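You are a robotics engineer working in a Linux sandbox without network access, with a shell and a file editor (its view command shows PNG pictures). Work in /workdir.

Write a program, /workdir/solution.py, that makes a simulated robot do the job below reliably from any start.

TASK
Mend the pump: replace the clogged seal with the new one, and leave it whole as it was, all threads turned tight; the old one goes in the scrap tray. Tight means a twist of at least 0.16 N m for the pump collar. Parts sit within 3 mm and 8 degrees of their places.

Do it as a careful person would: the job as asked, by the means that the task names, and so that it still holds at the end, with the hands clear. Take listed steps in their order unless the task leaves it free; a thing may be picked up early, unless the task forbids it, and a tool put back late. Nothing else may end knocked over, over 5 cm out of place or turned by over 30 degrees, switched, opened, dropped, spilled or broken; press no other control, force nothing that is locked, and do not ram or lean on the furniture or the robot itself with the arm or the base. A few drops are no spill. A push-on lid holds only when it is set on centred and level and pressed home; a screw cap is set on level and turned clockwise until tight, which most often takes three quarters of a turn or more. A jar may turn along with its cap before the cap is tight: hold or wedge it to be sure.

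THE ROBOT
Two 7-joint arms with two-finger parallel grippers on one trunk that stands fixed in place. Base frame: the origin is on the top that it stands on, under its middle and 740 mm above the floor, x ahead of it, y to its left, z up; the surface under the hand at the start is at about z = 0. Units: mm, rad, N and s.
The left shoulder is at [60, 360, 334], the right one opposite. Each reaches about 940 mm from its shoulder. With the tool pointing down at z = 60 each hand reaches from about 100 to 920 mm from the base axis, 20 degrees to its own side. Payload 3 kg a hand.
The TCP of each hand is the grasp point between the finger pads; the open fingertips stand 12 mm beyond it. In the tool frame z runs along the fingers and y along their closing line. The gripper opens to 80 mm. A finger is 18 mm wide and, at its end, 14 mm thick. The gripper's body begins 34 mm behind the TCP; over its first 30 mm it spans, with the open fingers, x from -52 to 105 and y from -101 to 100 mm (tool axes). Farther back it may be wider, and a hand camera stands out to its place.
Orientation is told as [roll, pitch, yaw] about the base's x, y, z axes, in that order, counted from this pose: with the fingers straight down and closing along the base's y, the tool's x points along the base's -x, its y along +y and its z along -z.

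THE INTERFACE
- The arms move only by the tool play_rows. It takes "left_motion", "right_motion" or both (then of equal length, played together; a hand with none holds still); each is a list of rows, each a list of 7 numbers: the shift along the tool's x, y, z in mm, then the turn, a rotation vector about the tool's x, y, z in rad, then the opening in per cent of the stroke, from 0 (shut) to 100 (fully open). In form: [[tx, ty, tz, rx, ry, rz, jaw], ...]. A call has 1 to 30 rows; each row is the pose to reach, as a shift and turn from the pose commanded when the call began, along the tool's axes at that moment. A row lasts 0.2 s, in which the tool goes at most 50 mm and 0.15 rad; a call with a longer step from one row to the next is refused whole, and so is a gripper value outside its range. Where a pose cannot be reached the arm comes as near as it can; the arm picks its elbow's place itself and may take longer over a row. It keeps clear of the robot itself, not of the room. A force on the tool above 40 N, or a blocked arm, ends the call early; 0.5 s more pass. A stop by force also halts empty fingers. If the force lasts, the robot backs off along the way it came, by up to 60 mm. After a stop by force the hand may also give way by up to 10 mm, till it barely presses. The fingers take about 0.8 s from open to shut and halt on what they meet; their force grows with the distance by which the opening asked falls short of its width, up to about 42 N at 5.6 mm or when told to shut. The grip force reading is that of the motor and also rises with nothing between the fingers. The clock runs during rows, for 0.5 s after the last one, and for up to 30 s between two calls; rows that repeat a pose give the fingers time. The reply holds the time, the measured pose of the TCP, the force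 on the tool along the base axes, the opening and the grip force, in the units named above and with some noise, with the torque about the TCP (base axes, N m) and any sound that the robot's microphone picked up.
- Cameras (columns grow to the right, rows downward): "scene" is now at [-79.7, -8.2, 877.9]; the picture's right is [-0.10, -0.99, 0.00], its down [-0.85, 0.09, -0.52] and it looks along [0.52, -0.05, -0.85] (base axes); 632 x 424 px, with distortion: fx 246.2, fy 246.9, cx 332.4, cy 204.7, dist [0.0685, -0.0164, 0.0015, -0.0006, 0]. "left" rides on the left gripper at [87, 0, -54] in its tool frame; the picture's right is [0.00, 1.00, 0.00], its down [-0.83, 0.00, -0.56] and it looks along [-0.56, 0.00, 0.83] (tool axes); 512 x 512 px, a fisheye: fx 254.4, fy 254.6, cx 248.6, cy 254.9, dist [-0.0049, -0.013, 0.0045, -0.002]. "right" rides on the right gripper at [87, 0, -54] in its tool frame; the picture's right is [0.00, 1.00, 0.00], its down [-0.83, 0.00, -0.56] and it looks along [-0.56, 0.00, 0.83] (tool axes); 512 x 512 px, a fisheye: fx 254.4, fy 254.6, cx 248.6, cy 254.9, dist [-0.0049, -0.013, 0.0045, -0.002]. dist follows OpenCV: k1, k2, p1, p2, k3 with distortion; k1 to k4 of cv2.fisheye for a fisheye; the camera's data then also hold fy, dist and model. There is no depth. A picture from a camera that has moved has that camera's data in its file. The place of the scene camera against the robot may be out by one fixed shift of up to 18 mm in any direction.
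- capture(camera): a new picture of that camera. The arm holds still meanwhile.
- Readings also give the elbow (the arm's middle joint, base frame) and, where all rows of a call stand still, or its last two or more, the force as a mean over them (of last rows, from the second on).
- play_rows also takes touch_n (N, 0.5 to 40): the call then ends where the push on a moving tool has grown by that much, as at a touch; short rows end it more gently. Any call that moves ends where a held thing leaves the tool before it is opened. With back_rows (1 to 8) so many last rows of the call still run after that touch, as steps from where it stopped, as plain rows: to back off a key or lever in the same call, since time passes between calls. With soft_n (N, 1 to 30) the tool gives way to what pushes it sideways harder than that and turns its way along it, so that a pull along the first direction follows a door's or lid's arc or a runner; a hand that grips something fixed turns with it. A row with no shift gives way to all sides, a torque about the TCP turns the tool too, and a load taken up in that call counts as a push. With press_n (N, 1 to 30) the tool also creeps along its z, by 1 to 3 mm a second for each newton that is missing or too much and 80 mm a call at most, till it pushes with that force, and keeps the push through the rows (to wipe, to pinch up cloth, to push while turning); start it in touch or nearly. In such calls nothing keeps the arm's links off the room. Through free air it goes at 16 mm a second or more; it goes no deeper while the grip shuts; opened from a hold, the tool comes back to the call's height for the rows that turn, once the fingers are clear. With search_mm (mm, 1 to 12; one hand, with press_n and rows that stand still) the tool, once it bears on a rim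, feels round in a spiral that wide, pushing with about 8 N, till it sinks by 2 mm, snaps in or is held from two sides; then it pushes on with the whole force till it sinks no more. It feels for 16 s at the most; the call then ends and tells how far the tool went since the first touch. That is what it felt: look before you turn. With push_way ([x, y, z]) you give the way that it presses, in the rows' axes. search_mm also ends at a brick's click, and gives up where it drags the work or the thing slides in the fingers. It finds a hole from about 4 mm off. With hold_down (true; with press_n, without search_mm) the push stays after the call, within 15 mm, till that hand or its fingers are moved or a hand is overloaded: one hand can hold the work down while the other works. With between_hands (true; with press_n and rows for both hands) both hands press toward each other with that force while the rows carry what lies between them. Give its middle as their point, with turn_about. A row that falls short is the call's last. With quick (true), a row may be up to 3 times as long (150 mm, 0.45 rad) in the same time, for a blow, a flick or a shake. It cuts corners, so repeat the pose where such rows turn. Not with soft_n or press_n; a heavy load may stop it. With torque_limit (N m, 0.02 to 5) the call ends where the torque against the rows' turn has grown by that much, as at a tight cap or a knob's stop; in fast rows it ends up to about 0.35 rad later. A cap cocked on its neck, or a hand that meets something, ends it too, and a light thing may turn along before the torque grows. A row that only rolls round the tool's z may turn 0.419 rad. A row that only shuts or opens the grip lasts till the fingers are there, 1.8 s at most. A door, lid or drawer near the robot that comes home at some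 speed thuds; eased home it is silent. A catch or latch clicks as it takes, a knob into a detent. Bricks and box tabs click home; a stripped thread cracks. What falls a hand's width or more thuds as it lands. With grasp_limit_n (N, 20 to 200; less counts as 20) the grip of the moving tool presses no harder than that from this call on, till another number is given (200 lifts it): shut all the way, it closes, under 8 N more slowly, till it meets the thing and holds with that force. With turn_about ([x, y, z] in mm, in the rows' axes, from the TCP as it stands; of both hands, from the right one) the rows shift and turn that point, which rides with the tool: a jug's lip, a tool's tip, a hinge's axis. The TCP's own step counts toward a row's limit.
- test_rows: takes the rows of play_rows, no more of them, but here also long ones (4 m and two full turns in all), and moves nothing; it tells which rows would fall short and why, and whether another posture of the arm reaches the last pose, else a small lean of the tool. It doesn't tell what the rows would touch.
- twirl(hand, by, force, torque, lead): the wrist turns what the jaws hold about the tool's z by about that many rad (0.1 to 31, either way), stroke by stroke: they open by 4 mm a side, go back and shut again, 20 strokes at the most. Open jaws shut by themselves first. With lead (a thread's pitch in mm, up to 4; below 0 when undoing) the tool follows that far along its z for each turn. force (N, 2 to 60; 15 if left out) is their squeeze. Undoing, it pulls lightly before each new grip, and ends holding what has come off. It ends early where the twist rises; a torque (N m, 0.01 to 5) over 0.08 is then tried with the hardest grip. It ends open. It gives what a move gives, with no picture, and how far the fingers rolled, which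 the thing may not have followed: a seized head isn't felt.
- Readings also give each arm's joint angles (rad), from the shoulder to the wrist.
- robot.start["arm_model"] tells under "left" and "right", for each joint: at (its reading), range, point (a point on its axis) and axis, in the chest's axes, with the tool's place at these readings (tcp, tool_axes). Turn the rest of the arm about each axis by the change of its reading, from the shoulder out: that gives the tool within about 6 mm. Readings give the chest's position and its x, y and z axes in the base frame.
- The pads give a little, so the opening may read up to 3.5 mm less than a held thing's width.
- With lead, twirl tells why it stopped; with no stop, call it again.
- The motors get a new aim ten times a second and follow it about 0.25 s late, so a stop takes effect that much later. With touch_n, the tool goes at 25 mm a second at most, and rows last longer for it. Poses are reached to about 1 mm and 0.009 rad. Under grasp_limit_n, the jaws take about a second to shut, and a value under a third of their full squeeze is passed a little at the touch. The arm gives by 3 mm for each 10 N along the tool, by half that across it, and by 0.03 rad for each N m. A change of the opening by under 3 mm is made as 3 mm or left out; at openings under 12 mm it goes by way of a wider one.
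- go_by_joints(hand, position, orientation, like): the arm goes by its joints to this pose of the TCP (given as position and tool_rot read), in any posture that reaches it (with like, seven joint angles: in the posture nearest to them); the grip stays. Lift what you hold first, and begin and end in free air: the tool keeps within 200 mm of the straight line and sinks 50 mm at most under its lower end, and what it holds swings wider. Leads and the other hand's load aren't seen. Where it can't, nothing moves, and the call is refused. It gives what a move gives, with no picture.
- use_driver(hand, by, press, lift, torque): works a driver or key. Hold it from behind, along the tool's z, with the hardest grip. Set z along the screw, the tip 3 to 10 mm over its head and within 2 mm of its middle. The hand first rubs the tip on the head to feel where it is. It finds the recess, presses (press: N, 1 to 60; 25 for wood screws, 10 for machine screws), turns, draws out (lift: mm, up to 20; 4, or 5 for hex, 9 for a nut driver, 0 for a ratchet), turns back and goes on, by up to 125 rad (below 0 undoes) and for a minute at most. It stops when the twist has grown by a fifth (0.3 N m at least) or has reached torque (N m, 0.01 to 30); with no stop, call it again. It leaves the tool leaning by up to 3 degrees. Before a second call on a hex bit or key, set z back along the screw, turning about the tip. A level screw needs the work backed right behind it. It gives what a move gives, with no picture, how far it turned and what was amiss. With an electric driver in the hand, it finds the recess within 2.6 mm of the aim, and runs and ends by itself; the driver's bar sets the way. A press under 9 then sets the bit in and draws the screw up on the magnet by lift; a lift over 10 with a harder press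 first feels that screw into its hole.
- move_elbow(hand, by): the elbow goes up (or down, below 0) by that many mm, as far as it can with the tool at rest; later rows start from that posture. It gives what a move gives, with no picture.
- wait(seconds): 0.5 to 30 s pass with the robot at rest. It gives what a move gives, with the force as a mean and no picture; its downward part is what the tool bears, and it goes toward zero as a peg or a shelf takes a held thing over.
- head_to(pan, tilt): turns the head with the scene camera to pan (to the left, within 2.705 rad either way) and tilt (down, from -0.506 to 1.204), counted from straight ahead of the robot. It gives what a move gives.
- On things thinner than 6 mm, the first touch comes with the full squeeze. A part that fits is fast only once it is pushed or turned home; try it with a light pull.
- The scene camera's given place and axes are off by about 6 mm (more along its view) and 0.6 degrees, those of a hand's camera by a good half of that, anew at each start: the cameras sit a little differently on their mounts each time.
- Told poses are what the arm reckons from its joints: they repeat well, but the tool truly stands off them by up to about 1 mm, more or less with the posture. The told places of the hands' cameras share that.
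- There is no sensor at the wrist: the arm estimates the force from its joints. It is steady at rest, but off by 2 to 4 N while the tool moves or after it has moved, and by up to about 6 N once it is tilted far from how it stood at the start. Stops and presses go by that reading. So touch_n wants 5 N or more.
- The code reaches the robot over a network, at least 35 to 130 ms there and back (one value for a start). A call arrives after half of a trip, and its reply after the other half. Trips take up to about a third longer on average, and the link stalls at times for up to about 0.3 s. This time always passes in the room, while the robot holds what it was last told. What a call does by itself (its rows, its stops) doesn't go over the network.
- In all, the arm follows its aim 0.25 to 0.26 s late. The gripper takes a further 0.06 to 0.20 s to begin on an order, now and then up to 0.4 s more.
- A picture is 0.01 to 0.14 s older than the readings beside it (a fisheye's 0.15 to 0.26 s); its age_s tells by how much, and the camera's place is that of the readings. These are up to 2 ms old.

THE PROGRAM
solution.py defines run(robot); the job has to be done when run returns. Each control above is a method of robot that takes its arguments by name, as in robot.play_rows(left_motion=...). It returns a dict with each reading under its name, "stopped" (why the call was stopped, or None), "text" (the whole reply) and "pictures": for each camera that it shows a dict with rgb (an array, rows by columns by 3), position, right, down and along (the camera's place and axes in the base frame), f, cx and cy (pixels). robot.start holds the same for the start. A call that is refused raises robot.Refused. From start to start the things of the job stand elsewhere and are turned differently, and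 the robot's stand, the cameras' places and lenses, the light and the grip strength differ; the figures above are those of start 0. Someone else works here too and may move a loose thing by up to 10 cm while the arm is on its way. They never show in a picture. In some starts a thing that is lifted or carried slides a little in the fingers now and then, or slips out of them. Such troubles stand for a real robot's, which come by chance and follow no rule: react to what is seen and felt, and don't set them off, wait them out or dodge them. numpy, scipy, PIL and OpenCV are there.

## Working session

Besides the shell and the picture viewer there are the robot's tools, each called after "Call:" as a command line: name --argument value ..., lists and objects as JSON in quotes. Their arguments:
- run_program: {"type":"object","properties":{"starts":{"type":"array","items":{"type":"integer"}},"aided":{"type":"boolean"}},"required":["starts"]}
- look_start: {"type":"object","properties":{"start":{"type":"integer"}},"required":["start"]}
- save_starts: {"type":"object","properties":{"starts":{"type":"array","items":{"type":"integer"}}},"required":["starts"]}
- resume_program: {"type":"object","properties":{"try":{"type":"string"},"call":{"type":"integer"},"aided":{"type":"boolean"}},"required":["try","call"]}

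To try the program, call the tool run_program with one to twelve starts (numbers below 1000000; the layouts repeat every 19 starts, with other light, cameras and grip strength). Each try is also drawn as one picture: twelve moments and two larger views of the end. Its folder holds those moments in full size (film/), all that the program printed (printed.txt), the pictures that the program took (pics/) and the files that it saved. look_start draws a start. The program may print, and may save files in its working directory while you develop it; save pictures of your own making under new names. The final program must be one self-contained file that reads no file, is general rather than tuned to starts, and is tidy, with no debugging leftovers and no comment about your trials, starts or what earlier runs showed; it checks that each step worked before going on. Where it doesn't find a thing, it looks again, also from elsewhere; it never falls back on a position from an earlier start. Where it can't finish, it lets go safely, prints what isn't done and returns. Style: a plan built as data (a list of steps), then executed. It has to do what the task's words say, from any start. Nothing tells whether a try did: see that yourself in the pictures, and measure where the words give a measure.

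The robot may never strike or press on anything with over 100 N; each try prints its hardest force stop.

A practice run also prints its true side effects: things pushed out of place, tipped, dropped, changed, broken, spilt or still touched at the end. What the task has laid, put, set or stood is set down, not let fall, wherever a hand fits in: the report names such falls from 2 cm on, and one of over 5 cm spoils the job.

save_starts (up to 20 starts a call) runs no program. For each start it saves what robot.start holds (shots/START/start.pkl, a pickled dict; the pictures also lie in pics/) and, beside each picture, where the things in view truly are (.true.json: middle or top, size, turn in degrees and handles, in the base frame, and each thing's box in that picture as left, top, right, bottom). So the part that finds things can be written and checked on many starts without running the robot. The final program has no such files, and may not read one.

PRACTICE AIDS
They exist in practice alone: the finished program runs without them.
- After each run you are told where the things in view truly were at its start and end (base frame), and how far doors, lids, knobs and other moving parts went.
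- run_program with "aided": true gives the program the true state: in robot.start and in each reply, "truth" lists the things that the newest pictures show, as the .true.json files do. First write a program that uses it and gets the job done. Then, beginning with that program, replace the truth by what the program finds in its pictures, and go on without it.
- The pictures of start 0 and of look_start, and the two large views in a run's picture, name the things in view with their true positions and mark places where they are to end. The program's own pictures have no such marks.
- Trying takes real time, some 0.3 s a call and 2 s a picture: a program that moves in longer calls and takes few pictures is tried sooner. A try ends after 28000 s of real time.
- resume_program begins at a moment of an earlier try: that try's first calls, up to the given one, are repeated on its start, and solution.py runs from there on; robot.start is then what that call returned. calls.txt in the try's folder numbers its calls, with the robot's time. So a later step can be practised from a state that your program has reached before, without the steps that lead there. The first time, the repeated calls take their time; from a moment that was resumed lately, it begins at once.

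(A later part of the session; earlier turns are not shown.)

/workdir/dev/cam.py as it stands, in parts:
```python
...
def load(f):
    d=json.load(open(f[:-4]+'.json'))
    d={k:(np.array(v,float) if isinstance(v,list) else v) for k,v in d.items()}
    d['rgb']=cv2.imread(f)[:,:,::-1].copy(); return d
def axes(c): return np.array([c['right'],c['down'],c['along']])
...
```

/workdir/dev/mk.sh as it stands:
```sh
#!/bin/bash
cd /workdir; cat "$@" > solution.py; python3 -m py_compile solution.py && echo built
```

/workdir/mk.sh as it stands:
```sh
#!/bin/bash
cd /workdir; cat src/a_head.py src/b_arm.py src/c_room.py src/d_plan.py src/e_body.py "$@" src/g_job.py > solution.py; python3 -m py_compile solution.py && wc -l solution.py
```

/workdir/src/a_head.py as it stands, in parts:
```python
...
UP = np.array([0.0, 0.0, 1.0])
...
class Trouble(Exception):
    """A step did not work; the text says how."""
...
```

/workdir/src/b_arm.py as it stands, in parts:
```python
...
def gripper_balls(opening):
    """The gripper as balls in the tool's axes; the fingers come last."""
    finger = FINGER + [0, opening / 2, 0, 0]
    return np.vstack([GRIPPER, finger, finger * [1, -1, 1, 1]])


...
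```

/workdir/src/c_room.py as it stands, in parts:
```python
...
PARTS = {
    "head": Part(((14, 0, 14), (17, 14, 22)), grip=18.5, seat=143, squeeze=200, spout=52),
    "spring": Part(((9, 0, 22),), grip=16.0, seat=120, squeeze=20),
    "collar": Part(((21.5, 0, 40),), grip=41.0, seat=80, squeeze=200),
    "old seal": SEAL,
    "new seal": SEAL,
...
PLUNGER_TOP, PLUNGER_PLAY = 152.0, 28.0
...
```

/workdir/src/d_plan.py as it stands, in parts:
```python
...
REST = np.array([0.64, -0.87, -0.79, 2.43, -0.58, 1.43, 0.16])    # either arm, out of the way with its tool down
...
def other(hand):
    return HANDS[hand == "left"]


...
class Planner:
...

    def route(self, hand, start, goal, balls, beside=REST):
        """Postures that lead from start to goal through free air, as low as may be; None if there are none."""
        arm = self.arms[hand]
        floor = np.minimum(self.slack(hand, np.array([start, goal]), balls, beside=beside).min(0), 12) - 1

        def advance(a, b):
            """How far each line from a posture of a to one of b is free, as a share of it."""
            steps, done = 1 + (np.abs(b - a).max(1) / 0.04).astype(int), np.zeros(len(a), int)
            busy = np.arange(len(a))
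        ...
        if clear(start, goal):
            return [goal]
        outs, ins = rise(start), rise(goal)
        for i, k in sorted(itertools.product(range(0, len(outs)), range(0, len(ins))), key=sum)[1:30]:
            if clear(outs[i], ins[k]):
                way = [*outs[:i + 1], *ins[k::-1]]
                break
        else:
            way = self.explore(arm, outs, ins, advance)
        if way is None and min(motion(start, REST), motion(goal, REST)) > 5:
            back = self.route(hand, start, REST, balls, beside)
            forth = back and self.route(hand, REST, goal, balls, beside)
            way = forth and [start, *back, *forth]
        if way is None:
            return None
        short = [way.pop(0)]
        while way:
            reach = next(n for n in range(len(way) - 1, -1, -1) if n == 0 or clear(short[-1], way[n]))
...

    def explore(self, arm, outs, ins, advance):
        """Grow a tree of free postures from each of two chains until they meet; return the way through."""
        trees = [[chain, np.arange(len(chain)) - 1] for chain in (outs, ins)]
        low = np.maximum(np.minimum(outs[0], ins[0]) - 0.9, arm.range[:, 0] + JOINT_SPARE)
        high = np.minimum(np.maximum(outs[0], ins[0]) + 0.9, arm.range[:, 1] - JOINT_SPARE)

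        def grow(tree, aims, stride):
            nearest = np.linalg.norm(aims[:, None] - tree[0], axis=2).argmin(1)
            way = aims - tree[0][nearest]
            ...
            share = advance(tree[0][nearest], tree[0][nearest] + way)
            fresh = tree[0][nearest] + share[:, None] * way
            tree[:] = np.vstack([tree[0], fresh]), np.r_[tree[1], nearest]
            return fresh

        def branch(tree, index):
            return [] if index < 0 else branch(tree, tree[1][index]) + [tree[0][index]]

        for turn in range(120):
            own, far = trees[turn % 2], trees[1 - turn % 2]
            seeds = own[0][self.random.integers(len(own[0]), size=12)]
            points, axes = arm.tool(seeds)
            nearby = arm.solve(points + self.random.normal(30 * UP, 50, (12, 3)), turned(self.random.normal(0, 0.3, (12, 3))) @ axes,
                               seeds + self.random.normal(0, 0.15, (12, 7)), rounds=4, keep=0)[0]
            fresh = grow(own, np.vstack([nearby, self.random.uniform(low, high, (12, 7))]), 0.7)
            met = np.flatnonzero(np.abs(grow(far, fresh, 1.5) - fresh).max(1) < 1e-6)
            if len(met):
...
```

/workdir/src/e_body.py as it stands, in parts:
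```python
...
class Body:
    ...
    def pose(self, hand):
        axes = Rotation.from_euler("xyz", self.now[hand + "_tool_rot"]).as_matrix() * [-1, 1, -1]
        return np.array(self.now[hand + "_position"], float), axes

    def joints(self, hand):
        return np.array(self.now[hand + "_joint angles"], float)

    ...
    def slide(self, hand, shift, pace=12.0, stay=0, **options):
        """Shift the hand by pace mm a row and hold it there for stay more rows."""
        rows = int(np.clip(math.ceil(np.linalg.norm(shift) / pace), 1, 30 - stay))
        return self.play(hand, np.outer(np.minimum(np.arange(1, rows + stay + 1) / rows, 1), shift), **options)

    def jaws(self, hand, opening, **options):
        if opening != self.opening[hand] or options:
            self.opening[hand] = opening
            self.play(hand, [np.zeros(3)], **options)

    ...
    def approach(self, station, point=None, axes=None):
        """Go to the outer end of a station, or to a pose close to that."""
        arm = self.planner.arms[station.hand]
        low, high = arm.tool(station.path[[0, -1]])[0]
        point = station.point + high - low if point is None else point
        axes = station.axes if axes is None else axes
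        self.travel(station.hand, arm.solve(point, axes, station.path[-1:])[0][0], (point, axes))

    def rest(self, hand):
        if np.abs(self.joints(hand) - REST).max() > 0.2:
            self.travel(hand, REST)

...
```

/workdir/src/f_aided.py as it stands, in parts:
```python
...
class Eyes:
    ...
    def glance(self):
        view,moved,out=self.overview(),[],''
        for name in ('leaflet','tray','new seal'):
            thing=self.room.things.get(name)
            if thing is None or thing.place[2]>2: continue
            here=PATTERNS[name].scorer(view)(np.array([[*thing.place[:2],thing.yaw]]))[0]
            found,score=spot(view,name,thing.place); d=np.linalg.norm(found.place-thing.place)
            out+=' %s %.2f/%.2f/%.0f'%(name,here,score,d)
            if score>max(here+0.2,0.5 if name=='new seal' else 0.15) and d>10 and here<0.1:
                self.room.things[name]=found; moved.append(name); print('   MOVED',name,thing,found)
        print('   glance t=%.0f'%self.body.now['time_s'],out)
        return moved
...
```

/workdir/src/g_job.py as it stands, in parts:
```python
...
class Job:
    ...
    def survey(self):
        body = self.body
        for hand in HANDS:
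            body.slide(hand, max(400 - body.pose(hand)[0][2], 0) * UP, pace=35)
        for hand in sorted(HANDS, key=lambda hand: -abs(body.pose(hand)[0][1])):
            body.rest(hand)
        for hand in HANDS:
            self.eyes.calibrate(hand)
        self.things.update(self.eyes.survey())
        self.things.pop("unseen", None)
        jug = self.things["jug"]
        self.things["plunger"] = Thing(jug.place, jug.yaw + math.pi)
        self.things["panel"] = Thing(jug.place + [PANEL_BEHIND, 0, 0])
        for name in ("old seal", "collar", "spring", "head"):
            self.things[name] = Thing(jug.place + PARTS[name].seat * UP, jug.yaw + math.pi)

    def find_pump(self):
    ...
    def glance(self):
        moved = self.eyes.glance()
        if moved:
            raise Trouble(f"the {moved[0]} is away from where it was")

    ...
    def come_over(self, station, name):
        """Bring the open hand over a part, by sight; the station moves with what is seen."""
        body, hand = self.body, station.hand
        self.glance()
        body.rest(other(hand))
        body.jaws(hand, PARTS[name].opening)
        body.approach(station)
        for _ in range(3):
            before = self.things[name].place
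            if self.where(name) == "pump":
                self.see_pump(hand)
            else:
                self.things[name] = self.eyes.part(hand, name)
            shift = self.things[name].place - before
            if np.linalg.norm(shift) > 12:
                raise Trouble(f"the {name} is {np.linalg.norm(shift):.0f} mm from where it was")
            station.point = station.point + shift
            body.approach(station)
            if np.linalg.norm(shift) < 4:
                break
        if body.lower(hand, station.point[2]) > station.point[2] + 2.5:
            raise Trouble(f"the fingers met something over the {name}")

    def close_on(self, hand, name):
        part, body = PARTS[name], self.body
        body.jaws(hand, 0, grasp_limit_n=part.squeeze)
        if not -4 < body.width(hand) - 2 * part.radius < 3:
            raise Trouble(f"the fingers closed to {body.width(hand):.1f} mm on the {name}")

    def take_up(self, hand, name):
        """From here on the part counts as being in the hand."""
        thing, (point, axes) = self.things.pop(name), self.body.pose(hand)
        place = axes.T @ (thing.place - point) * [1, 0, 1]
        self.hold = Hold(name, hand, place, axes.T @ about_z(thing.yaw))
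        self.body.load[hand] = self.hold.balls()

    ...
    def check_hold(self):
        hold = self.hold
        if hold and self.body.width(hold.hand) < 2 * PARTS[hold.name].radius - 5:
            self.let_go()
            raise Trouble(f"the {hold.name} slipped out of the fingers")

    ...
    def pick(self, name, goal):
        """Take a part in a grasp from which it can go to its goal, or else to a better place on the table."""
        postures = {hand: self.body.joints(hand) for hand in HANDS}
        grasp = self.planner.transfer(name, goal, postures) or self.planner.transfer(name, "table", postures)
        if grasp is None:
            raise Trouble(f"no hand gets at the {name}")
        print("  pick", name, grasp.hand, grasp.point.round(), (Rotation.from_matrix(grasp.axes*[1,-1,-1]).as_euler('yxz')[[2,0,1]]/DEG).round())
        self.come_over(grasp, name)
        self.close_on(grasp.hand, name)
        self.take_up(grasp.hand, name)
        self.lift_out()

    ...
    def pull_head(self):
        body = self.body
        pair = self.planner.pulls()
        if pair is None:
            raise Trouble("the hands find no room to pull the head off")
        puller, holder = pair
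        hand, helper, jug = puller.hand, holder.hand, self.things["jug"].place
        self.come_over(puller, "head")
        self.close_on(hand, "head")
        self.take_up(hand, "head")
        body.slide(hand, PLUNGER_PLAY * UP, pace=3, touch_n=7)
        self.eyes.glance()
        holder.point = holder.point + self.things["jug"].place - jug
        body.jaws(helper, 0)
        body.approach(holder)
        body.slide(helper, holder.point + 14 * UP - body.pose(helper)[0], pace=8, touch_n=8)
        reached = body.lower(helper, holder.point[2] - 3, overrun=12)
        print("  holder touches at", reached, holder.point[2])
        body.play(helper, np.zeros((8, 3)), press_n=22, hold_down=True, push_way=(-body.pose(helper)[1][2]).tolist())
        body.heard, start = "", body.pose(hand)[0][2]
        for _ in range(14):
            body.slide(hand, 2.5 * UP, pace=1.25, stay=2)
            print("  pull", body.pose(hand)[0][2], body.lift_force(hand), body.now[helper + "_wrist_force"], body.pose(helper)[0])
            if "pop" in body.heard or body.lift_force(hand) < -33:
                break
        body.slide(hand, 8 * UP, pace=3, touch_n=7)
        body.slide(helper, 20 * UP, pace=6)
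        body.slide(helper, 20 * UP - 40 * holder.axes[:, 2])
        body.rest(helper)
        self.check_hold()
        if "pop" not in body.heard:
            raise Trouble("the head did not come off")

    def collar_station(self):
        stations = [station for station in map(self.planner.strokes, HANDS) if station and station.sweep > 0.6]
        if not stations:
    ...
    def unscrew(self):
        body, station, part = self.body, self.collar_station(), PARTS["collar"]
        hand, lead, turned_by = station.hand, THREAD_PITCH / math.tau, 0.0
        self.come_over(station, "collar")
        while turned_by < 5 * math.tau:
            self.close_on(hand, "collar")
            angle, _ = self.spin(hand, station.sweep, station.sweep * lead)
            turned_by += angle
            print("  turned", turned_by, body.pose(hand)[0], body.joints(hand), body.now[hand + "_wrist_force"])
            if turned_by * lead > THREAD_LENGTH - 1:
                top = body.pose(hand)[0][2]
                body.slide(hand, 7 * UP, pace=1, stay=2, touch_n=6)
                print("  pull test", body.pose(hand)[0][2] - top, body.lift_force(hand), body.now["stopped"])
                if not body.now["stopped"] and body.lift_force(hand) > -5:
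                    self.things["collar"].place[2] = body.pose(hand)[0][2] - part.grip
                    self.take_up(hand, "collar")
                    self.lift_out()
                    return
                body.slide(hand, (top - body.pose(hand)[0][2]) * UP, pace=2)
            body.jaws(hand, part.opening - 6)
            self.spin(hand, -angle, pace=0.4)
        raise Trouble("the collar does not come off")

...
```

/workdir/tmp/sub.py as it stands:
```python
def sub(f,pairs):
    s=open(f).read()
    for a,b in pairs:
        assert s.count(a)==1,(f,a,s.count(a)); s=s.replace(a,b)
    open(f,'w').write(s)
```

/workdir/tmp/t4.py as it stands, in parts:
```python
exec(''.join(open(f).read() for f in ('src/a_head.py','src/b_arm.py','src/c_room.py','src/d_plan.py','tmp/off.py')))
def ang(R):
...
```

```bash
cd /workdir; export OMP_NUM_THREADS=1; python3 - <<'E'
exec(open('tmp/sub.py').read())
sub('src/g_job.py',[
("""        self.come_over(puller, "head")
        self.close_on(hand, "head")
        self.take_up(hand, "head")
        body.slide(hand, PLUNGER_PLAY * UP, pace=3, touch_n=7)
        self.eyes.glance()
        holder.point = holder.point + self.things["jug"].place - jug
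        body.jaws(helper, 0)
        body.approach(holder)
        body.slide(helper, holder.point + 14 * UP - body.pose(helper)[0], pace=8, touch_n=8)
""","""        body.rest(hand)
        self.glance()
        body.jaws(helper, 0)
        body.approach(holder)
        self.come_over(puller, "head")
        self.close_on(hand, "head")
        self.take_up(hand, "head")
        body.slide(hand, PLUNGER_PLAY * UP, pace=3, touch_n=7)
        holder.point = holder.point + self.things["jug"].place - jug
        body.slide(helper, holder.point + 14 * UP - body.pose(helper)[0], pace=8, touch_n=8)
"""),
("""        body.slide(helper, 20 * UP, pace=6)
        body.slide(helper, 20 * UP - 40 * holder.axes[:, 2])
        body.rest(helper)
        self.check_hold()
        if "pop" not in body.heard:
            raise Trouble("the head did not come off")
""","""        body.slide(helper, 20 * UP, pace=6)
        body.slide(helper, 20 * UP - 40 * holder.axes[:, 2])
        self.check_hold()
        if "pop" not in body.heard:
            raise Trouble("the head did not come off")
        if not self.planner.route(helper, body.joints(helper), REST, gripper_balls(0), body.joints(hand), effort=0):
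            body.rest(hand)
        body.rest(helper)
"""),
("""        self.glance()
        body.rest(other(hand))
        body.jaws(hand, PARTS[name].opening)
""","""        self.glance()
        body.jaws(hand, PARTS[name].opening)
"""),
("""        self.come_over(grasp, name)
""","""        self.body.rest(other(grasp.hand))
        self.come_over(grasp, name)
"""),
("""        self.come_over(station, "collar")
        while turned_by""","""        body.rest(other(hand))
        self.come_over(station, "collar")
        while turned_by"""),
("""        self.come_over(station, "collar")
        angle =""","""        body.rest(other(hand))
        self.come_over(station, "collar")
        angle ="""),
("""        body.rest(hand)
        self.glance()
        body.jaws(helper, 0)
""","""        for arm in (helper, hand):
            body.rest(arm)
        self.glance()
        body.jaws(helper, 0)
"""),
])
sub('src/d_plan.py',[
("def route(self, hand, start, goal, balls, beside=REST):","def route(self, hand, start, goal, balls, beside=REST, effort=120):"),
("self.explore(arm, outs, ins, advance)\n        if way is None and","self.explore(arm, outs, ins, advance, effort)\n        if way is None and effort and"),
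("def explore(self, arm, outs, ins, advance):","def explore(self, arm, outs, ins, advance, effort):"),
("for turn in range(120):","for turn in range(effort):"),
])
sub('src/f_aided.py',[
("if score>max(here+0.2,0.5 if name=='new seal' else 0.15) and d>10 and here<0.1:","if score>max(here+0.3,{'new seal':0.55,'tray':0.55,'leaflet':0.2}[name]) and d>10:"),
])
E
./mk.sh src/f1_view.py src/f_aided.py; (python3 tmp/t4.py 9 0 1 2 3 4 5 6  > tmp/o1.txt 2>&1 &  python3 tmp/t4.py 7 8 10 11 12 13 14 15 16 17 18 > tmp/o2.txt 2>&1; wait); grep -h "!!!\|via\|no pull\|Error" tmp/o1.txt tmp/o2.txt; grep -A20 "layout [9] " tmp/o1.txt;  grep -h " > pump" tmp/o1.txt tmp/o2.txt | awk '{print $NF}' | awk 'NR%4==0' | xargs
```

```text
1332 solution.py
   via table
layout 9 [120. 100.   0.]
  hold           left  [160. 138.  85.] [20. 45. 25.] c12 [ 0.12  0.16  0.65  2.78  0.55  1.01 -2.29] sw 0.0 route 2 11s
  pull           right [120. 100. 162.] [-145.   15.    0.] c6 [ 1.58  0.02 -0.14  2.61 -0.52  0.38  1.3 ] sw 0.0 route 4 11s
   > table       right [ 420. -225.   18.] [145.  15.   0.] c45 [ 1.09  0.47 -0.65  2.76 -0.34 -0.13  1.46] sw 0.0 route 3 13s
  spring         right [120. 100. 136.] [-175.    0.    0.] c5 [ 1.11  0.12  0.32  2.52 -0.08  0.51  1.41] sw 0.0 route 3 20s
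   > table       right [225. 210.  16.] [-165.    0.    0.] c44 [ 1.43  0.68 -0.13  2.01  0.18  0.47  0.9 ] sw 0.0 route 1 21s
  strokes        right [120. 100. 121.] [-130.    0.    0.] c27 [ 1.43  0.15  0.01  2.52 -0.    0.47  0.57] sw 4.0 route 1 21s
   > table       right [ 330. -165.   41.] [-70.   0.   0.] c47 [ 0.68  0.2  -0.03  2.89  0.1   0.05 -1.37] sw 0.0 route 2 22s
  old seal       right [120. 100. 121.] [-10.   0.   0.] c15 [ 1.42  0.15  0.02  2.52 -0.01  0.47 -1.52] sw 0.0 route 2 23s
   > tray        right [197. -54.  24.] [-25.   0.   0.] c11 [ 1.15  0.28 -0.    2.87 -0.   -0.   -1.55] sw 0.0 route 1 23s
  new seal       right [ 5. 99. 20.] [-50. -51.   0.] c59 [ 1.21  0.94  0.68  1.79 -0.78  1.62  0.07] sw 0.0 route 5 34s
   > pump        right [120. 100. 121.] [-105.  -51.    0.] c22 [ 0.86  0.72  0.62  1.79 -0.21  1.65  0.32] sw 0.0 route 3 36s
  collar         right [ 330. -165.   41.] [-150.    0.    0.] c12 [ 0.65  0.2  -0.01  2.89  0.05  0.05  0.07] sw 0.0 route 2 37s
   > pump        right [120. 100. 121.] [-100.    0.    0.] c21 [ 1.46  0.15 -0.02  2.52  0.01  0.47  0.04] sw 0.0 route 2 37s
  spring         right [225. 210.  16.] [-170.    0.    0.] c10 [ 1.25  0.67  0.04  2.01 -0.06  0.46  1.15] sw 0.0 route 1 37s
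   > pump        right [120. 100. 136.] [-170.    0.    0.] c8 [ 1.12  0.12  0.31  2.52 -0.08  0.51  1.32] sw 0.0 route 1 38s
  head           right [ 420. -225.   18.] [150.   0.   0.] c5 [ 0.36  0.35  0.    2.72 -0.    0.07  0.89] sw 0.0 route 2 39s
   > pump        right [120. 100. 162.] [-140.    0.    0.] c10 [ 1.44  0.05  0.    2.52 -0.    0.58  0.74] sw 0.0 route 2 40s
layout 0 [120. 100.   0.]
  hold           left  [160. 138.  85.] [20. 45. 25.] c8 [-0.26  0.24  1.    2.79  0.43  0.96 -2.2 ] sw 0.0 route 2 11s
  pull           right [120. 100. 162.] [-150.   15.    0.] c6 [ 1.83  0.02 -0.38  2.6  -0.52  0.41  1.39] sw 0.0 route 3 11s
40s 25s 33s 32s 38s 27s 19s 25s 41s 30s 30s 25s 32s 25s 21s 20s 22s 24s 19s
```

Call:
run_program --starts '[4,5,6,7,9,13]' --aided true

```text
start 4: the program ran to its end; ended at 645 s after 395 calls; force stops 0; side effects: none; picture: runs/022_start4/film.png
truly, at the start (base frame, mm): new seal middle [119.0, 24.0, 8.0], turned 4.0 degrees; pump collar middle [70.0, 150.0, 100.0], turned -90.0 degrees; pump head middle [52.0, 150.0, 154.0], turned -90.0 degrees; scrap tray top [100.0, -170.0, 4.0], turned -90.0 degrees; pump leaflet middle [281.0, 241.0, 133.0], turned -92.0 degrees
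truly, at the end (base frame, mm): new seal middle [70.0, 150.0, 109.0], turned -12.0 degrees; pump collar middle [70.0, 150.0, 100.0], turned -51.0 degrees; pump head middle [52.0, 150.0, 154.0], turned -91.0 degrees; clogged seal middle [100.0, -170.0, 12.0], turned 66.0 degrees; scrap tray top [100.0, -170.0, 4.0], turned -90.0 degrees; pump leaflet middle [281.0, 241.0, 133.0], turned -92.0 degrees
 collar [ 0.3  0.4 -0.2]
  collar rests at 89.2
turn the collar tight t=424.1
   glance t=425  leaflet 0.37/0.39/1 tray 0.11/0.59/8
  turned 1.7560001574285575 [ 70.1 150.1 127.9] [-0.27, -0.03, 0.14] [-1.8, 0.6, 3.3] True
  turned 3.51199953708045 [ 70.1 150.1 126.2] [-0.08, 0.0, 0.01] [-1.3, -0.4, 1.5] True
  turned 5.265003118070166 [ 70.1 150.1 125.5] [0.05, -0.2, 0.02] [-2.1, -0.2, 0.6] True
  turned 7.014000442596487 [ 70.  150.  124.5] [0.06, 0.08, 0.03] [-0.6, -0.6, -1.4] True
  turned 8.766010821081158 [ 70.1 150.  124. ] [0.05, 0.0, 0.16] [-2.4, 0.1, 0.9] True
  turned 10.516007022802087 [ 70.2 149.9 122.9] [0.2, -0.13, 0.18] [-1.9, -0.4, 2.3] True
  turned 12.266003436934001 [ 70.1 149.9 121.8] [-0.04, -0.02, 0.11] [-0.2, -0.6, 1.1] True
  turned 14.017002827626921 [ 70.2 150.1 121.6] [-0.02, 0.01, 0.17] [-1.8, -0.2, -0.3] True
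  turned 15.768994764920233 [ 70.1 150.  120.3] [-0.22, -0.21, 0.03] [-1.8, 1.7, 1.7] True
  turned 17.52099325070376 [ 70.1 149.8 120.1] [0.01, 0.14, 0.0] [0.0, -0.2, -0.6] True
   | play_rows stopped in row 11 (right hand): the torque grew by the amount asked; the commanded pose is now the measured one
  turned 18.90699325070376 [ 70.1 150.1 119. ] [-0.18, -0.01, -0.09] [-0.5, 1.6, 0.4] False
   more -0.1920000000000001 True [0.29, -0.01, -0.01]
   | play_rows stopped in row 3 (right hand): the torque grew by the amount asked; the commanded pose is now the measured one
   more -0.026000000000000162 False [0.04, -0.02, 0.01]
   | play_rows stopped in row 3 (right hand): the torque grew by the amount asked; the commanded pose is now the measured one
   more -0.007000000000000034 False [-0.03, -0.19, -0.05]
put the spring back t=533.6
  pick spring right [256. -60.  16.] [-110.    0.    0.]
   glance t=536  leaflet 0.35/0.36/2 tray 0.46/0.97/7
   glance t=555  leaflet 0.73/0.74/0 tray 0.34/0.95/7
  put spring pump right [ 70. 150. 135.] [-80.   0.  -0.]
   in hand spring [ 0.   0.5 -0.1]
  spring rests at 120.4
press the head on t=573.8
  pick head right [ 300. -180.   18.] [60. 15.  0.]
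   glance t=581  leaflet 0.39/0.40/1 tray 0.42/0.91/7
   glance t=604  leaflet 0.73/0.73/0 tray 0.28/0.93/7
  put head pump right [ 70. 150. 161.] [-41.  15.   0.]
   in hand head [ 0.5 -0.4  0.3]
  head rests at 149.3
   | play_rows heard: snap
  pressed with 19.8 heard: snap 0.0005271372791071371
take the hands clear t=632.8
   glance t=634  leaflet 0.28/0.30/10 tray 0.34/0.90/7
   glance t=645  leaflet 0.69/0.69/0 tray 0.29/0.93/7
done

start 5: the program ran to its end; ended at 513 s after 301 calls; force stops 0; side effects: none; picture: runs/022_start5/film.png
truly, at the start (base frame, mm): pump plunger middle [170.0, 150.0, 105.0], turned -90.0 degrees; new seal middle [179.0, -12.0, 8.0], turned 19.0 degrees; pump spring middle [170.0, 150.0, 131.0], turned -90.0 degrees; pump collar middle [170.0, 150.0, 100.0], turned -90.0 degrees; pump head middle [152.0, 150.0, 154.0], turned -90.0 degrees; scrap tray top [138.0, -142.0, 4.0], turned -21.0 degrees; pump leaflet middle [447.0, 143.0, 133.0], turned -107.0 degrees
truly, at the end (base frame, mm): pump plunger middle [170.0, 150.0, 105.0], turned -90.0 degrees; new seal middle [170.0, 150.0, 109.0], turned 29.0 degrees; pump spring middle [170.0, 150.0, 131.0], turned -112.0 degrees; pump collar middle [170.0, 150.0, 100.0], turned -15.0 degrees; pump head middle [152.0, 150.0, 154.0], turned -91.0 degrees; clogged seal middle [136.0, -146.0, 12.0], turned 138.0 degrees; scrap tray top [138.0, -142.0, 4.0], turned -21.0 degrees
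  glance t=288  leaflet 0.59/0.59/0 tray 0.03/0.10/10
  put new seal pump right [170. 150. 121.] [56.  0. -0.]
   in hand new seal [-0.4  0.4 -0.4]
  new seal rests at 101.0
set the collar on t=302.3
  pick collar right [ 360. -180.   41.] [30.  0.  0.]
   glance t=304  leaflet 0.22/0.23/1 tray 0.71/0.98/5
   glance t=324  leaflet 0.58/0.58/0 tray 0.71/0.97/4
  put collar pump right [170. 150. 121.] [78.  0.  0.]
   in hand collar [ 0.1 -0.1  0.7]
  collar rests at 89.7
turn the collar tight t=341.3
   glance t=343  leaflet 0.22/0.23/2 tray 0.72/0.97/5
  turned 4.003184430743859 [170.7 151.  128.8] [0.27, -0.12, 0.06] [1.8, 0.3, 3.0] True
  turned 8.003366557165965 [170.8 149.9 125. ] [0.07, -0.04, 0.04] [2.6, -0.7, -0.4] True
  turned 12.01155129261098 [169.6 150.4 123.3] [0.28, 0.14, 0.0] [-1.8, -1.3, 0.8] True
  turned 16.01973759150414 [170.5 150.1 120.8] [0.1, -0.05, 0.19] [-0.7, -1.0, -0.9] True
   | play_rows stopped in row 21 (right hand): the torque grew by the amount asked; the commanded pose is now the measured one
  turned 18.79692483498939 [170.4 150.2 119.5] [0.09, -0.21, -0.19] [-1.7, -0.4, 0.3] False
   | play_rows stopped in row 8 (right hand): the torque grew by the amount asked; the commanded pose is now the measured one
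   more -0.09800000000000023 False [0.23, 0.04, -0.02]
   | play_rows stopped in row 3 (right hand): the torque grew by the amount asked; the commanded pose is now the measured one
   more -0.006000482575187066 False [0.18, 0.14, -0.07]
   | play_rows stopped in row 3 (right hand): the torque grew by the amount asked; the commanded pose is now the measured one
   more -0.0059999999999997 False [0.11, 0.15, 0.1]
put the spring back t=431.6
  pick spring right [240.  -0.  16.] [160.   0.   0.]
   glance t=433  leaflet 0.23/0.24/1 tray 0.71/0.98/5
   glance t=449  leaflet 0.53/0.54/0 tray 0.74/0.86/5
  put spring pump right [170. 150. 136.] [174.  -0.   0.]
   in hand spring [-0.4 -0.6 -0.6]
  spring rests at 120.1
press the head on t=462.6
  pick head right [270. 301.  18.] [-70.   0.   0.]
   glance t=464  leaflet 0.22/0.22/2 tray 0.71/0.97/5
   glance t=481  leaflet 0.11/0.14/7 tray 0.50/0.69/6
  put head pump right [170. 150. 162.] [-34.  -0.  -0.]
   in hand head [-0.5  0.6  0.5]
  head rests at 149.0
   | play_rows heard: snap
  pressed with 17.3 heard: snap -0.7003539578161906
take the hands clear t=504.0
   glance t=505  leaflet 0.23/0.24/1 tray 0.70/0.97/5
   glance t=512  leaflet 0.55/0.55/2 tray 0.71/0.96/5
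done

start 6: the program ran to its end; ended at 615 s after 395 calls; force stops 0; side effects: none; picture: runs/022_start6/film.png
truly, at the start (base frame, mm): new seal middle [140.0, -11.0, 8.0], turned 129.0 degrees; pump collar middle [120.0, 200.0, 100.0], turned -90.0 degrees; pump head middle [102.0, 200.0, 154.0], turned -90.0 degrees; scrap tray top [150.0, -120.0, 4.0], turned -90.0 degrees; pump leaflet middle [324.0, 182.0, 133.0], turned -94.0 degrees
truly, at the end (base frame, mm): new seal middle [121.0, 200.0, 109.0], turned 139.0 degrees; pump collar middle [120.0, 200.0, 100.0], turned -46.0 degrees; pump head middle [103.0, 200.0, 154.0], turned -90.0 degrees; clogged seal middle [153.0, -118.0, 12.0], turned 95.0 degrees; scrap tray top [150.0, -120.0, 4.0], turned -90.0 degrees
urn the collar tight t=398.7
   glance t=400  leaflet 0.06/0.07/1 tray 0.77/0.86/3
  turned 1.5029996789315803 [120.  198.6 128.1] [0.07, 0.31, 0.06] [-0.8, -2.9, 5.2] True
  turned 3.004999644742713 [119.9 198.6 125.8] [-0.04, 0.1, 0.03] [-2.9, -2.5, 1.4] True
  turned 4.512999515916218 [119.5 198.6 124.9] [0.15, 0.19, -0.09] [-2.1, -4.2, -0.3] True
  turned 6.014003592955703 [119.8 198.7 125. ] [0.16, 0.15, -0.03] [-2.3, -1.3, 1.2] True
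  turned 7.516003157078825 [119.8 198.5 124.2] [0.25, 0.22, -0.04] [-1.2, -3.8, 3.0] True
  turned 9.014002907426068 [120.  198.4 122.9] [0.29, 0.0, 0.05] [-3.8, -5.1, 1.1] True
  turned 10.520002671194415 [120.  198.6 122.3] [0.01, 0.21, 0.01] [-1.3, -0.7, -1.1] True
  turned 12.027998604443306 [119.9 198.5 121.6] [0.24, 0.08, -0.04] [-2.0, -5.0, 1.0] True
  turned 13.533004354636914 [120.1 198.4 121.3] [-0.05, 0.01, 0.01] [-4.0, 0.5, 1.2] True
  turned 15.034008412149692 [120.1 198.8 120.1] [0.28, -0.02, -0.04] [-3.0, -3.8, 1.5] True
  turned 16.534010358640842 [120.  198.7 119.9] [0.17, 0.1, 0.15] [-2.6, -0.5, 0.3] True
  turned 18.037010358640842 [119.9 198.5 119.5] [0.03, 0.34, 0.14] [-1.1, 1.4, 0.2] True
   | play_rows stopped in row 8 (right hand): the torque grew by the amount asked; the commanded pose is now the measured one
  turned 18.8920103626319 [120.6 199.  119.1] [0.03, 0.09, -0.1] [-1.0, -3.3, 0.1] False
   more -0.18199793570199177 True [0.16, 0.18, 0.42]
   more -0.20900416946843006 True [0.22, 0.03, 0.12]
   | play_rows stopped in row 5 (right hand): the torque grew by the amount asked; the commanded pose is now the measured one
   more -0.05399999999999974 False [0.15, 0.25, 0.0]
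put the spring back t=515.0
  pick spring right [ 330. -120.   16.] [-110.    0.    0.]
   glance t=517  leaflet 0.13/0.15/2 tray 0.74/0.83/3
   glance t=535  leaflet 0.58/0.59/0 tray 0.78/0.88/3
  put spring pump right [121. 199. 136.] [-68.  -0.   0.]
   in hand spring [ 0.5 -1.   0.3]
  spring rests at 120.2
press the head on t=552.0
  pick head right [ 285. -285.   18.] [-130.  -42.    0.]
   glance t=558  leaflet 0.15/0.16/1 tray 0.74/0.83/3
   glance t=579  leaflet 0.58/0.58/0 tray 0.78/0.87/3
  put head pump right [121. 200. 162.] [150. -42.  -0.]
   in hand head [-0.5  0.1 -0.3]
  head rests at 148.7
   | play_rows heard: snap
  pressed with 16.0 heard: snap 0.09990210251859821
take the hands clear t=604.6
   glance t=606  leaflet 0.11/0.12/1 tray 0.83/0.92/4
   glance t=615  leaflet 0.52/0.52/0 tray 0.77/0.87/3
done

start 7: the program ran to its end; ended at 623 s after 357 calls; force stops 0; side effects: none; picture: runs/022_start7/film.png
truly, at the start (base frame, mm): new seal middle [179.0, -22.0, 8.0], turned 64.0 degrees; pump collar middle [120.0, 100.0, 100.0], turned -90.0 degrees; pump head middle [102.0, 100.0, 154.0], turned -90.0 degrees; scrap tray top [85.0, -124.0, 4.0], turned 78.0 degrees; pump leaflet middle [332.0, 55.0, 133.0], turned -93.0 degrees
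truly, at the end (base frame, mm): new seal middle [120.0, 100.0, 109.0], turned 134.0 degrees; pump collar middle [120.0, 100.0, 100.0], turned 10.0 degrees; pump head middle [103.0, 100.0, 154.0], turned -93.0 degrees; clogged seal middle [85.0, -125.0, 12.0], turned -76.0 degrees; scrap tray top [85.0, -124.0, 4.0], turned 78.0 degrees
0 tray 0.33/0.35/2
  put new seal pump right [121. 100. 121.] [ 31. -15.   0.]
   in hand new seal [-0.6  0.5 -0.2]
  new seal rests at 100.8
set the collar on t=387.1
  pick collar right [285. 361.  41.] [65.  0.  0.]
   glance t=389  leaflet 0.37/0.37/1 tray 0.00/0.00/23
   glance t=408  leaflet 0.10/0.11/9 tray 0.94/0.95/2
  put collar pump right [121. 100. 121.] [74. -0.  0.]
   in hand collar [-1.   0.5  0.4]
  collar rests at 89.4
turn the collar tight t=428.0
   glance t=430  leaflet 0.19/0.21/2 tray 0.17/0.20/12
  turned 3.9991874418698536 [119.7 100.2 127.2] [0.12, 0.11, 0.27] [-0.7, 0.1, 3.2] True
  turned 8.000379568299888 [120.  100.3 123.7] [-0.32, -0.09, -0.26] [-2.4, 2.1, -0.9] True
  turned 12.00757423745727 [119.6  99.8 121.8] [0.16, -0.06, 0.02] [-2.0, -0.4, -0.7] True
  turned 16.010766564108085 [120.  100.  119.9] [-0.23, 0.0, -0.03] [-3.2, -0.1, -1.2] True
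   | play_rows stopped in row 22 (right hand): the torque grew by the amount asked; the commanded pose is now the measured one
  turned 18.973953816698987 [119.6  99.8 118.5] [-0.14, -0.1, -0.11] [-0.1, 0.1, -0.4] False
   | play_rows stopped in row 4 (right hand): the torque grew by the amount asked; the commanded pose is now the measured one
   more -0.012000158669666666 False [-0.06, -0.07, 0.16]
   | play_rows stopped in row 3 (right hand): the torque grew by the amount asked; the commanded pose is now the measured one
   more 8.326672684688674e-17 False [-0.04, -0.05, 0.13]
   | play_rows stopped in row 3 (right hand): the torque grew by the amount asked; the commanded pose is now the measured one
   more -0.0019999999999996965 False [-0.05, -0.06, 0.14]
put the spring back t=513.6
  pick spring right [ 390. -374.   16.] [155.   0.   0.]
   glance t=516  leaflet 0.19/0.21/2 tray 0.18/0.21/11
   glance t=538  leaflet 0.57/0.57/0 tray 0.90/0.92/2
  put spring pump right [121. 100. 136.] [-119.   -0.   -0.]
   in hand spring [ 0.6 -0.3  0.2]
  spring rests at 120.4
press the head on t=558.1
  pick head right [ 420. -285.   18.] [135.   0.   0.]
   glance t=560  leaflet 0.21/0.23/1 tray 0.22/0.25/15
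   glance t=582  leaflet 0.58/0.59/0 tray 0.90/0.92/2
  put head pump right [121. 100. 162.] [-147.    0.    0.]
   in hand head [-0.6 -0.7  0.4]
  head rests at 149.7
   | play_rows heard: snap
  pressed with 19.5 heard: snap -0.5999999999999943
take the hands clear t=614.0
   glance t=615  leaflet 0.21/0.23/2 tray 0.13/0.19/11
   glance t=623  leaflet 0.50/0.50/0 tray 0.90/0.91/2
done

start 9: the program ran to its end; ended at 591 s after 341 calls; force stops 0; side effects: none; picture: runs/022_start9/film.png
truly, at the start (base frame, mm): new seal middle [5.0, 99.0, 8.0], turned -95.0 degrees; pump collar middle [120.0, 100.0, 100.0], turned -90.0 degrees; pump head middle [102.0, 100.0, 154.0], turned -90.0 degrees; scrap tray top [197.0, -54.0, 4.0], turned -76.0 degrees; pump leaflet middle [388.0, 140.0, 133.0], turned -84.0 degrees; scrap tray middle [197.0, -54.0, 13.0], turned -76.0 degrees
truly, at the end (base frame, mm): pump collar middle [120.0, 100.0, 100.0], turned -29.0 degrees; pump head middle [103.0, 100.0, 154.0], turned -91.0 degrees; clogged seal middle [198.0, -56.0, 12.0], turned -155.0 degrees; scrap tray top [197.0, -54.0, 4.0], turned -76.0 degrees
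9.4
turn the collar tight t=421.8
   glance t=424  leaflet 0.30/0.30/1 tray 0.00/0.00/133
  turned 4.00219543378908 [120.8 100.1 128. ] [0.06, 0.01, 0.04] [2.8, 0.4, 2.1] True
  turned 8.005380761867851 [120.9  99.9 123.9] [-0.16, -0.13, 0.11] [0.0, 3.4, -1.4] True
  turned 12.011564167824147 [120.3  99.6 122.5] [0.17, -0.12, 0.0] [-0.9, 1.8, -2.0] True
  turned 16.01674551031802 [120.9 100.1 120.2] [0.28, -0.14, 0.02] [0.9, 1.7, -2.3] True
   | play_rows stopped in row 22 (right hand): the torque grew by the amount asked; the commanded pose is now the measured one
  turned 18.94793881740956 [120.7  99.8 118.9] [0.12, -0.2, -0.32] [-2.4, -0.3, -2.7] False
   more -0.17699641359920984 True [-0.09, 0.09, 0.42]
   | play_rows stopped in row 4 (right hand): the torque grew by the amount asked; the commanded pose is now the measured one
   more -0.033999999999999725 False [0.02, -0.23, 0.06]
   | play_rows stopped in row 3 (right hand): the torque grew by the amount asked; the commanded pose is now the measured one
   more -0.0020000000000001406 False [0.06, -0.24, 0.12]
put the spring back t=508.4
  pick spring right [195. 240.  16.] [-170.  -15.    0.]
   glance t=511  leaflet 0.34/0.34/1 tray 0.00/0.00/129
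   glance t=525  leaflet 0.08/0.14/13 tray 0.90/0.91/1
  put spring pump right [120.  99. 136.] [-123.  -15.    0.]
   REFUSED right 2 [1.023, 0.688, 0.297, 1.855, 0.065, 0.744, 1.04] [1.013, 0.09, 0.397, 2.328, 0.082, 0.971, 0.363] [196.5 239.7  56.6] [120.  99. 190.] it found no way there; nothing moved
   REFUSED right 1 [1.023, 0.688, 0.297, 1.855, 0.065, 0.744, 1.04] [1.018, 0.389, 0.347, 2.092, 0.074, 0.858, 0.701] [196.5 239.7  56.6] [153. 181. 137.] it found no way there; nothing moved
   REFUSED right 0 [1.023, 0.688, 0.297, 1.855, 0.065, 0.744, 1.04] [1.021, 0.538, 0.322, 1.973, 0.069, 0.801, 0.871] [196.5 239.7  56.6] [173. 214. 100.] it found no way there; nothing moved
   in hand spring [-0.1  0.1  0.7]
  spring rests at 120.4
press the head on t=538.7
  pick head right [ 375. -210.   18.] [140.   0.   0.]
   glance t=541  leaflet 0.19/0.21/3 tray 0.03/0.06/5
   glance t=558  leaflet 0.58/0.58/1 tray 0.72/0.75/2
  put head pump right [120.  99. 162.] [-151.    0.   -0.]
   in hand head [-0.4 -0.5  0.7]
  head rests at 149.2
   | play_rows heard: snap
  pressed with 14.5 heard: snap 0.20070713448060928
take the hands clear t=582.9
   glance t=584  leaflet 0.25/0.27/3 tray 0.00/0.00/106
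   glance t=591  leaflet 0.53/0.53/0 tray 0.71/0.74/2
done

start 13: the program ran to its end; ended at 541 s after 313 calls; force stops 0; side effects: none; picture: runs/022_start13/film.png
truly, at the start (base frame, mm): new seal middle [277.0, -65.0, 8.0], turned -136.0 degrees; pump collar middle [170.0, 150.0, 100.0], turned -90.0 degrees; pump head middle [152.0, 150.0, 154.0], turned -90.0 degrees; scrap tray top [163.0, -146.0, 4.0], turned -22.0 degrees; pump leaflet middle [388.0, 237.0, 133.0], turned -92.0 degrees
truly, at the end (base frame, mm): pump plunger middle [170.0, 149.0, 105.0], turned -90.0 degrees; new seal middle [170.0, 150.0, 109.0], turned -113.0 degrees; pump spring middle [171.0, 150.0, 131.0], turned -74.0 degrees; pump collar middle [170.0, 150.0, 100.0], turned -26.0 degrees; pump head middle [152.0, 149.0, 154.0], turned -90.0 degrees; clogged seal middle [163.0, -143.0, 12.0], turned 82.0 degrees; scrap tray top [163.0, -146.0, 4.0], turned -22.0 degrees; pump leaflet middle [388.0, 237.0, 133.0], turned -92.0 degrees
/0 tray 0.47/0.64/5
  put new seal pump right [171. 149. 121.] [-69.   0.   0.]
   in hand new seal [-0.2 -0.3  0.4]
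  new seal rests at 101.1
set the collar on t=329.0
  pick collar right [ 345. -120.   41.] [-115.    0.    0.]
   glance t=331  leaflet 0.22/0.22/1 tray 0.72/0.85/4
   glance t=348  leaflet 0.58/0.58/0 tray 0.81/0.94/3
  put collar pump right [171. 149. 120.] [-68.   0.   0.]
   in hand collar [ 0.1 -0.3 -0.3]
  collar rests at 90.2
turn the collar tight t=365.8
   glance t=368  leaflet 0.20/0.21/1 tray 0.67/0.80/4
  turned 3.998186183614469 [169.7 149.3 128.4] [0.16, 0.01, -0.01] [-4.5, -3.0, 0.8] True
  turned 7.998371490794056 [169.7 149.2 125.1] [-0.06, -0.09, 0.01] [-5.6, -0.2, -1.2] True
  turned 12.002556797973643 [169.7 149.3 123.3] [-0.04, 0.17, 0.04] [-4.2, -0.1, 0.8] True
  turned 16.001742324980253 [169.6 149.3 121.4] [0.13, 0.1, 0.06] [-3.9, -0.2, -0.6] True
   | play_rows stopped in row 22 (right hand): the torque grew by the amount asked; the commanded pose is now the measured one
  turned 18.90192850859472 [169.7 148.8 120.6] [0.02, 0.08, -0.27] [-2.0, 0.2, 0.1] False
   | play_rows stopped in row 10 (right hand): the torque grew by the amount asked; the commanded pose is now the measured one
   more -0.1419954473059936 False [0.16, 0.08, -0.13]
   | play_rows stopped in row 3 (right hand): the torque grew by the amount asked; the commanded pose is now the measured one
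   more -0.014000000000000151 False [0.27, -0.04, -0.15]
   | play_rows stopped in row 3 (right hand): the torque grew by the amount asked; the commanded pose is now the measured one
   more -0.0090001954570548 False [0.17, 0.05, -0.04]
put the spring back t=448.8
  pick spring right [195. -30.  16.] [-140.    0.    0.]
   glance t=451  leaflet 0.21/0.22/1 tray 0.73/0.85/4
   glance t=466  leaflet 0.61/0.61/0 tray 0.00/0.00/20
  put spring pump right [171. 149. 136.] [-135.    0.   -0.]
   in hand spring [-0.1 -1.2 -0.1]
  spring rests at 120.0
press the head on t=480.1
  pick head right [ 435. -120.   18.] [-170.    0.    0.]
   glance t=483  leaflet 0.21/0.22/1 tray 0.69/0.82/4
   glance t=501  leaflet 0.58/0.58/0 tray 0.80/0.93/3
  put head pump right [171. 150. 162.] [-22.   0.   0.]
   in hand head [ 0.9 -0.1  0.4]
  head rests at 149.2
   | play_rows heard: snap
  pressed with 17.2 heard: snap -0.30000000000001137
take the hands clear t=531.3
   glance t=532  leaflet 0.16/0.18/4 tray 0.71/0.82/4
   glance t=541  leaflet 0.51/0.51/0 tray 0.80/0.93/3
done
```

```bash
cd /workdir; grep -n "REFUSED\|MOVED\|posture off\|tilted\|: the \|not in truth\|stopped" runs/022_*/printed.txt | grep -v "torque grew" | cut -c1-260; cat > tmp/jump.py <<'E'
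import json,sys,glob,numpy as np
for d in sys.argv[1:]:
    L=json.load(open(d+'/looks.json')); last={}
    for l in L:
        held=[(np.array(l['now'][h+'_position'])) for h in ('left','right')]
        for t in l['truth']:
            c=np.array(t.get('centre') or t['top'])[:2]; n=t['name']
            z=(t.get('foot_top_z') or [0])[0]
            if z>5: last.pop(n,None); continue
            if n in last and np.linalg.norm(c-last[n][0])>3: print(d,n,last[n],'->',c,t['yaw'],l['now']['time_s'],l['what'][0])
            last[n]=(c,t['yaw'],l['now']['time_s'])
E
python3 tmp/jump.py runs/017* runs/019* runs/020* runs/022*; grep -h "in hand" runs/0{17,19,20,22}*/printed.txt | sed 's/.*\[//; s/\]//' | awk '{for(i=1;i<=3;i++) if($i>1.3||$i<-1.3) print}'
```

```text
runs/022_start13/printed.txt:44:   REFUSED right 2 [0.789, -0.049, 0.616, 2.62, 0.272, 0.042, -3.382] [0.875, -0.001, 0.4, 2.741, 0.112, 0.397, -1.705] [170.3 149.4 234.5] [176.  20. 122.] it found no way there; nothing moved
runs/022_start4/printed.txt:36:  pull test 0.0 1.4 stopped in row 3 (right hand): the force on the tool changed by as much as was asked; the commanded pose now lies on the row's line, as far along as the tool got
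runs/022_start6/printed.txt:38:  pull test 0.0 0.2 stopped in row 5 (right hand): the force on the tool changed by as much as was asked; the commanded pose now lies on the row's line, as far along as the tool got
runs/022_start9/printed.txt:23:   REFUSED right 2 [1.307, 0.066, 0.084, 2.356, 0.201, 0.934, 0.564] [1.339, 0.655, -0.037, 1.845, 0.369, 0.793, 0.852] [119.6  98.9 190.3] [195. 240.  61.] it found no way there; nothing moved
runs/022_start9/printed.txt:80:   REFUSED right 2 [1.023, 0.688, 0.297, 1.855, 0.065, 0.744, 1.04] [1.013, 0.09, 0.397, 2.328, 0.082, 0.971, 0.363] [196.5 239.7  56.6] [120.  99. 190.] it found no way there; nothing moved
runs/022_start9/printed.txt:81:   REFUSED right 1 [1.023, 0.688, 0.297, 1.855, 0.065, 0.744, 1.04] [1.018, 0.389, 0.347, 2.092, 0.074, 0.858, 0.701] [196.5 239.7  56.6] [153. 181. 137.] it found no way there; nothing moved
runs/022_start9/printed.txt:82:   REFUSED right 0 [1.023, 0.688, 0.297, 1.855, 0.065, 0.744, 1.04] [1.021, 0.538, 0.322, 1.973, 0.069, 0.801, 0.871] [196.5 239.7  56.6] [173. 214. 100.] it found no way there; nothing moved
runs/017_start2 pump leaflet (array([434.,  31.]), -85.0, 35.3) -> [428. -49.] -86.0 89.7 pump
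runs/017_start2 pump leaflet (array([428., -49.]), -86.0, 117.7) -> [471. -58.] -78.0 191.7 debug
-0.4  0.1  2.3
-1.5 -0.   0.7
-0.1  0.   3.1
 1.5  0.7 -0.4
-1.4 -1.   0. 
-0.6  0.2  2.8
0.9 0.5 3.1
```

```bash
cd /workdir; python3 - <<'E'
exec(open('tmp/sub.py').read())
sub('src/f_aided.py',[("import json\n","""import json,builtins
def print(*a):
    with open('log.txt','a') as f: builtins.print(*a,file=f)
    s=' '.join(map(str,a))
    if s=='done' or 'MOVED' in s or (': ' in s and not s.startswith(' ')): builtins.print(s[:200])
""")])
E
./mk.sh src/f1_view.py src/f_aided.py
```

```text
1336 solution.py
```

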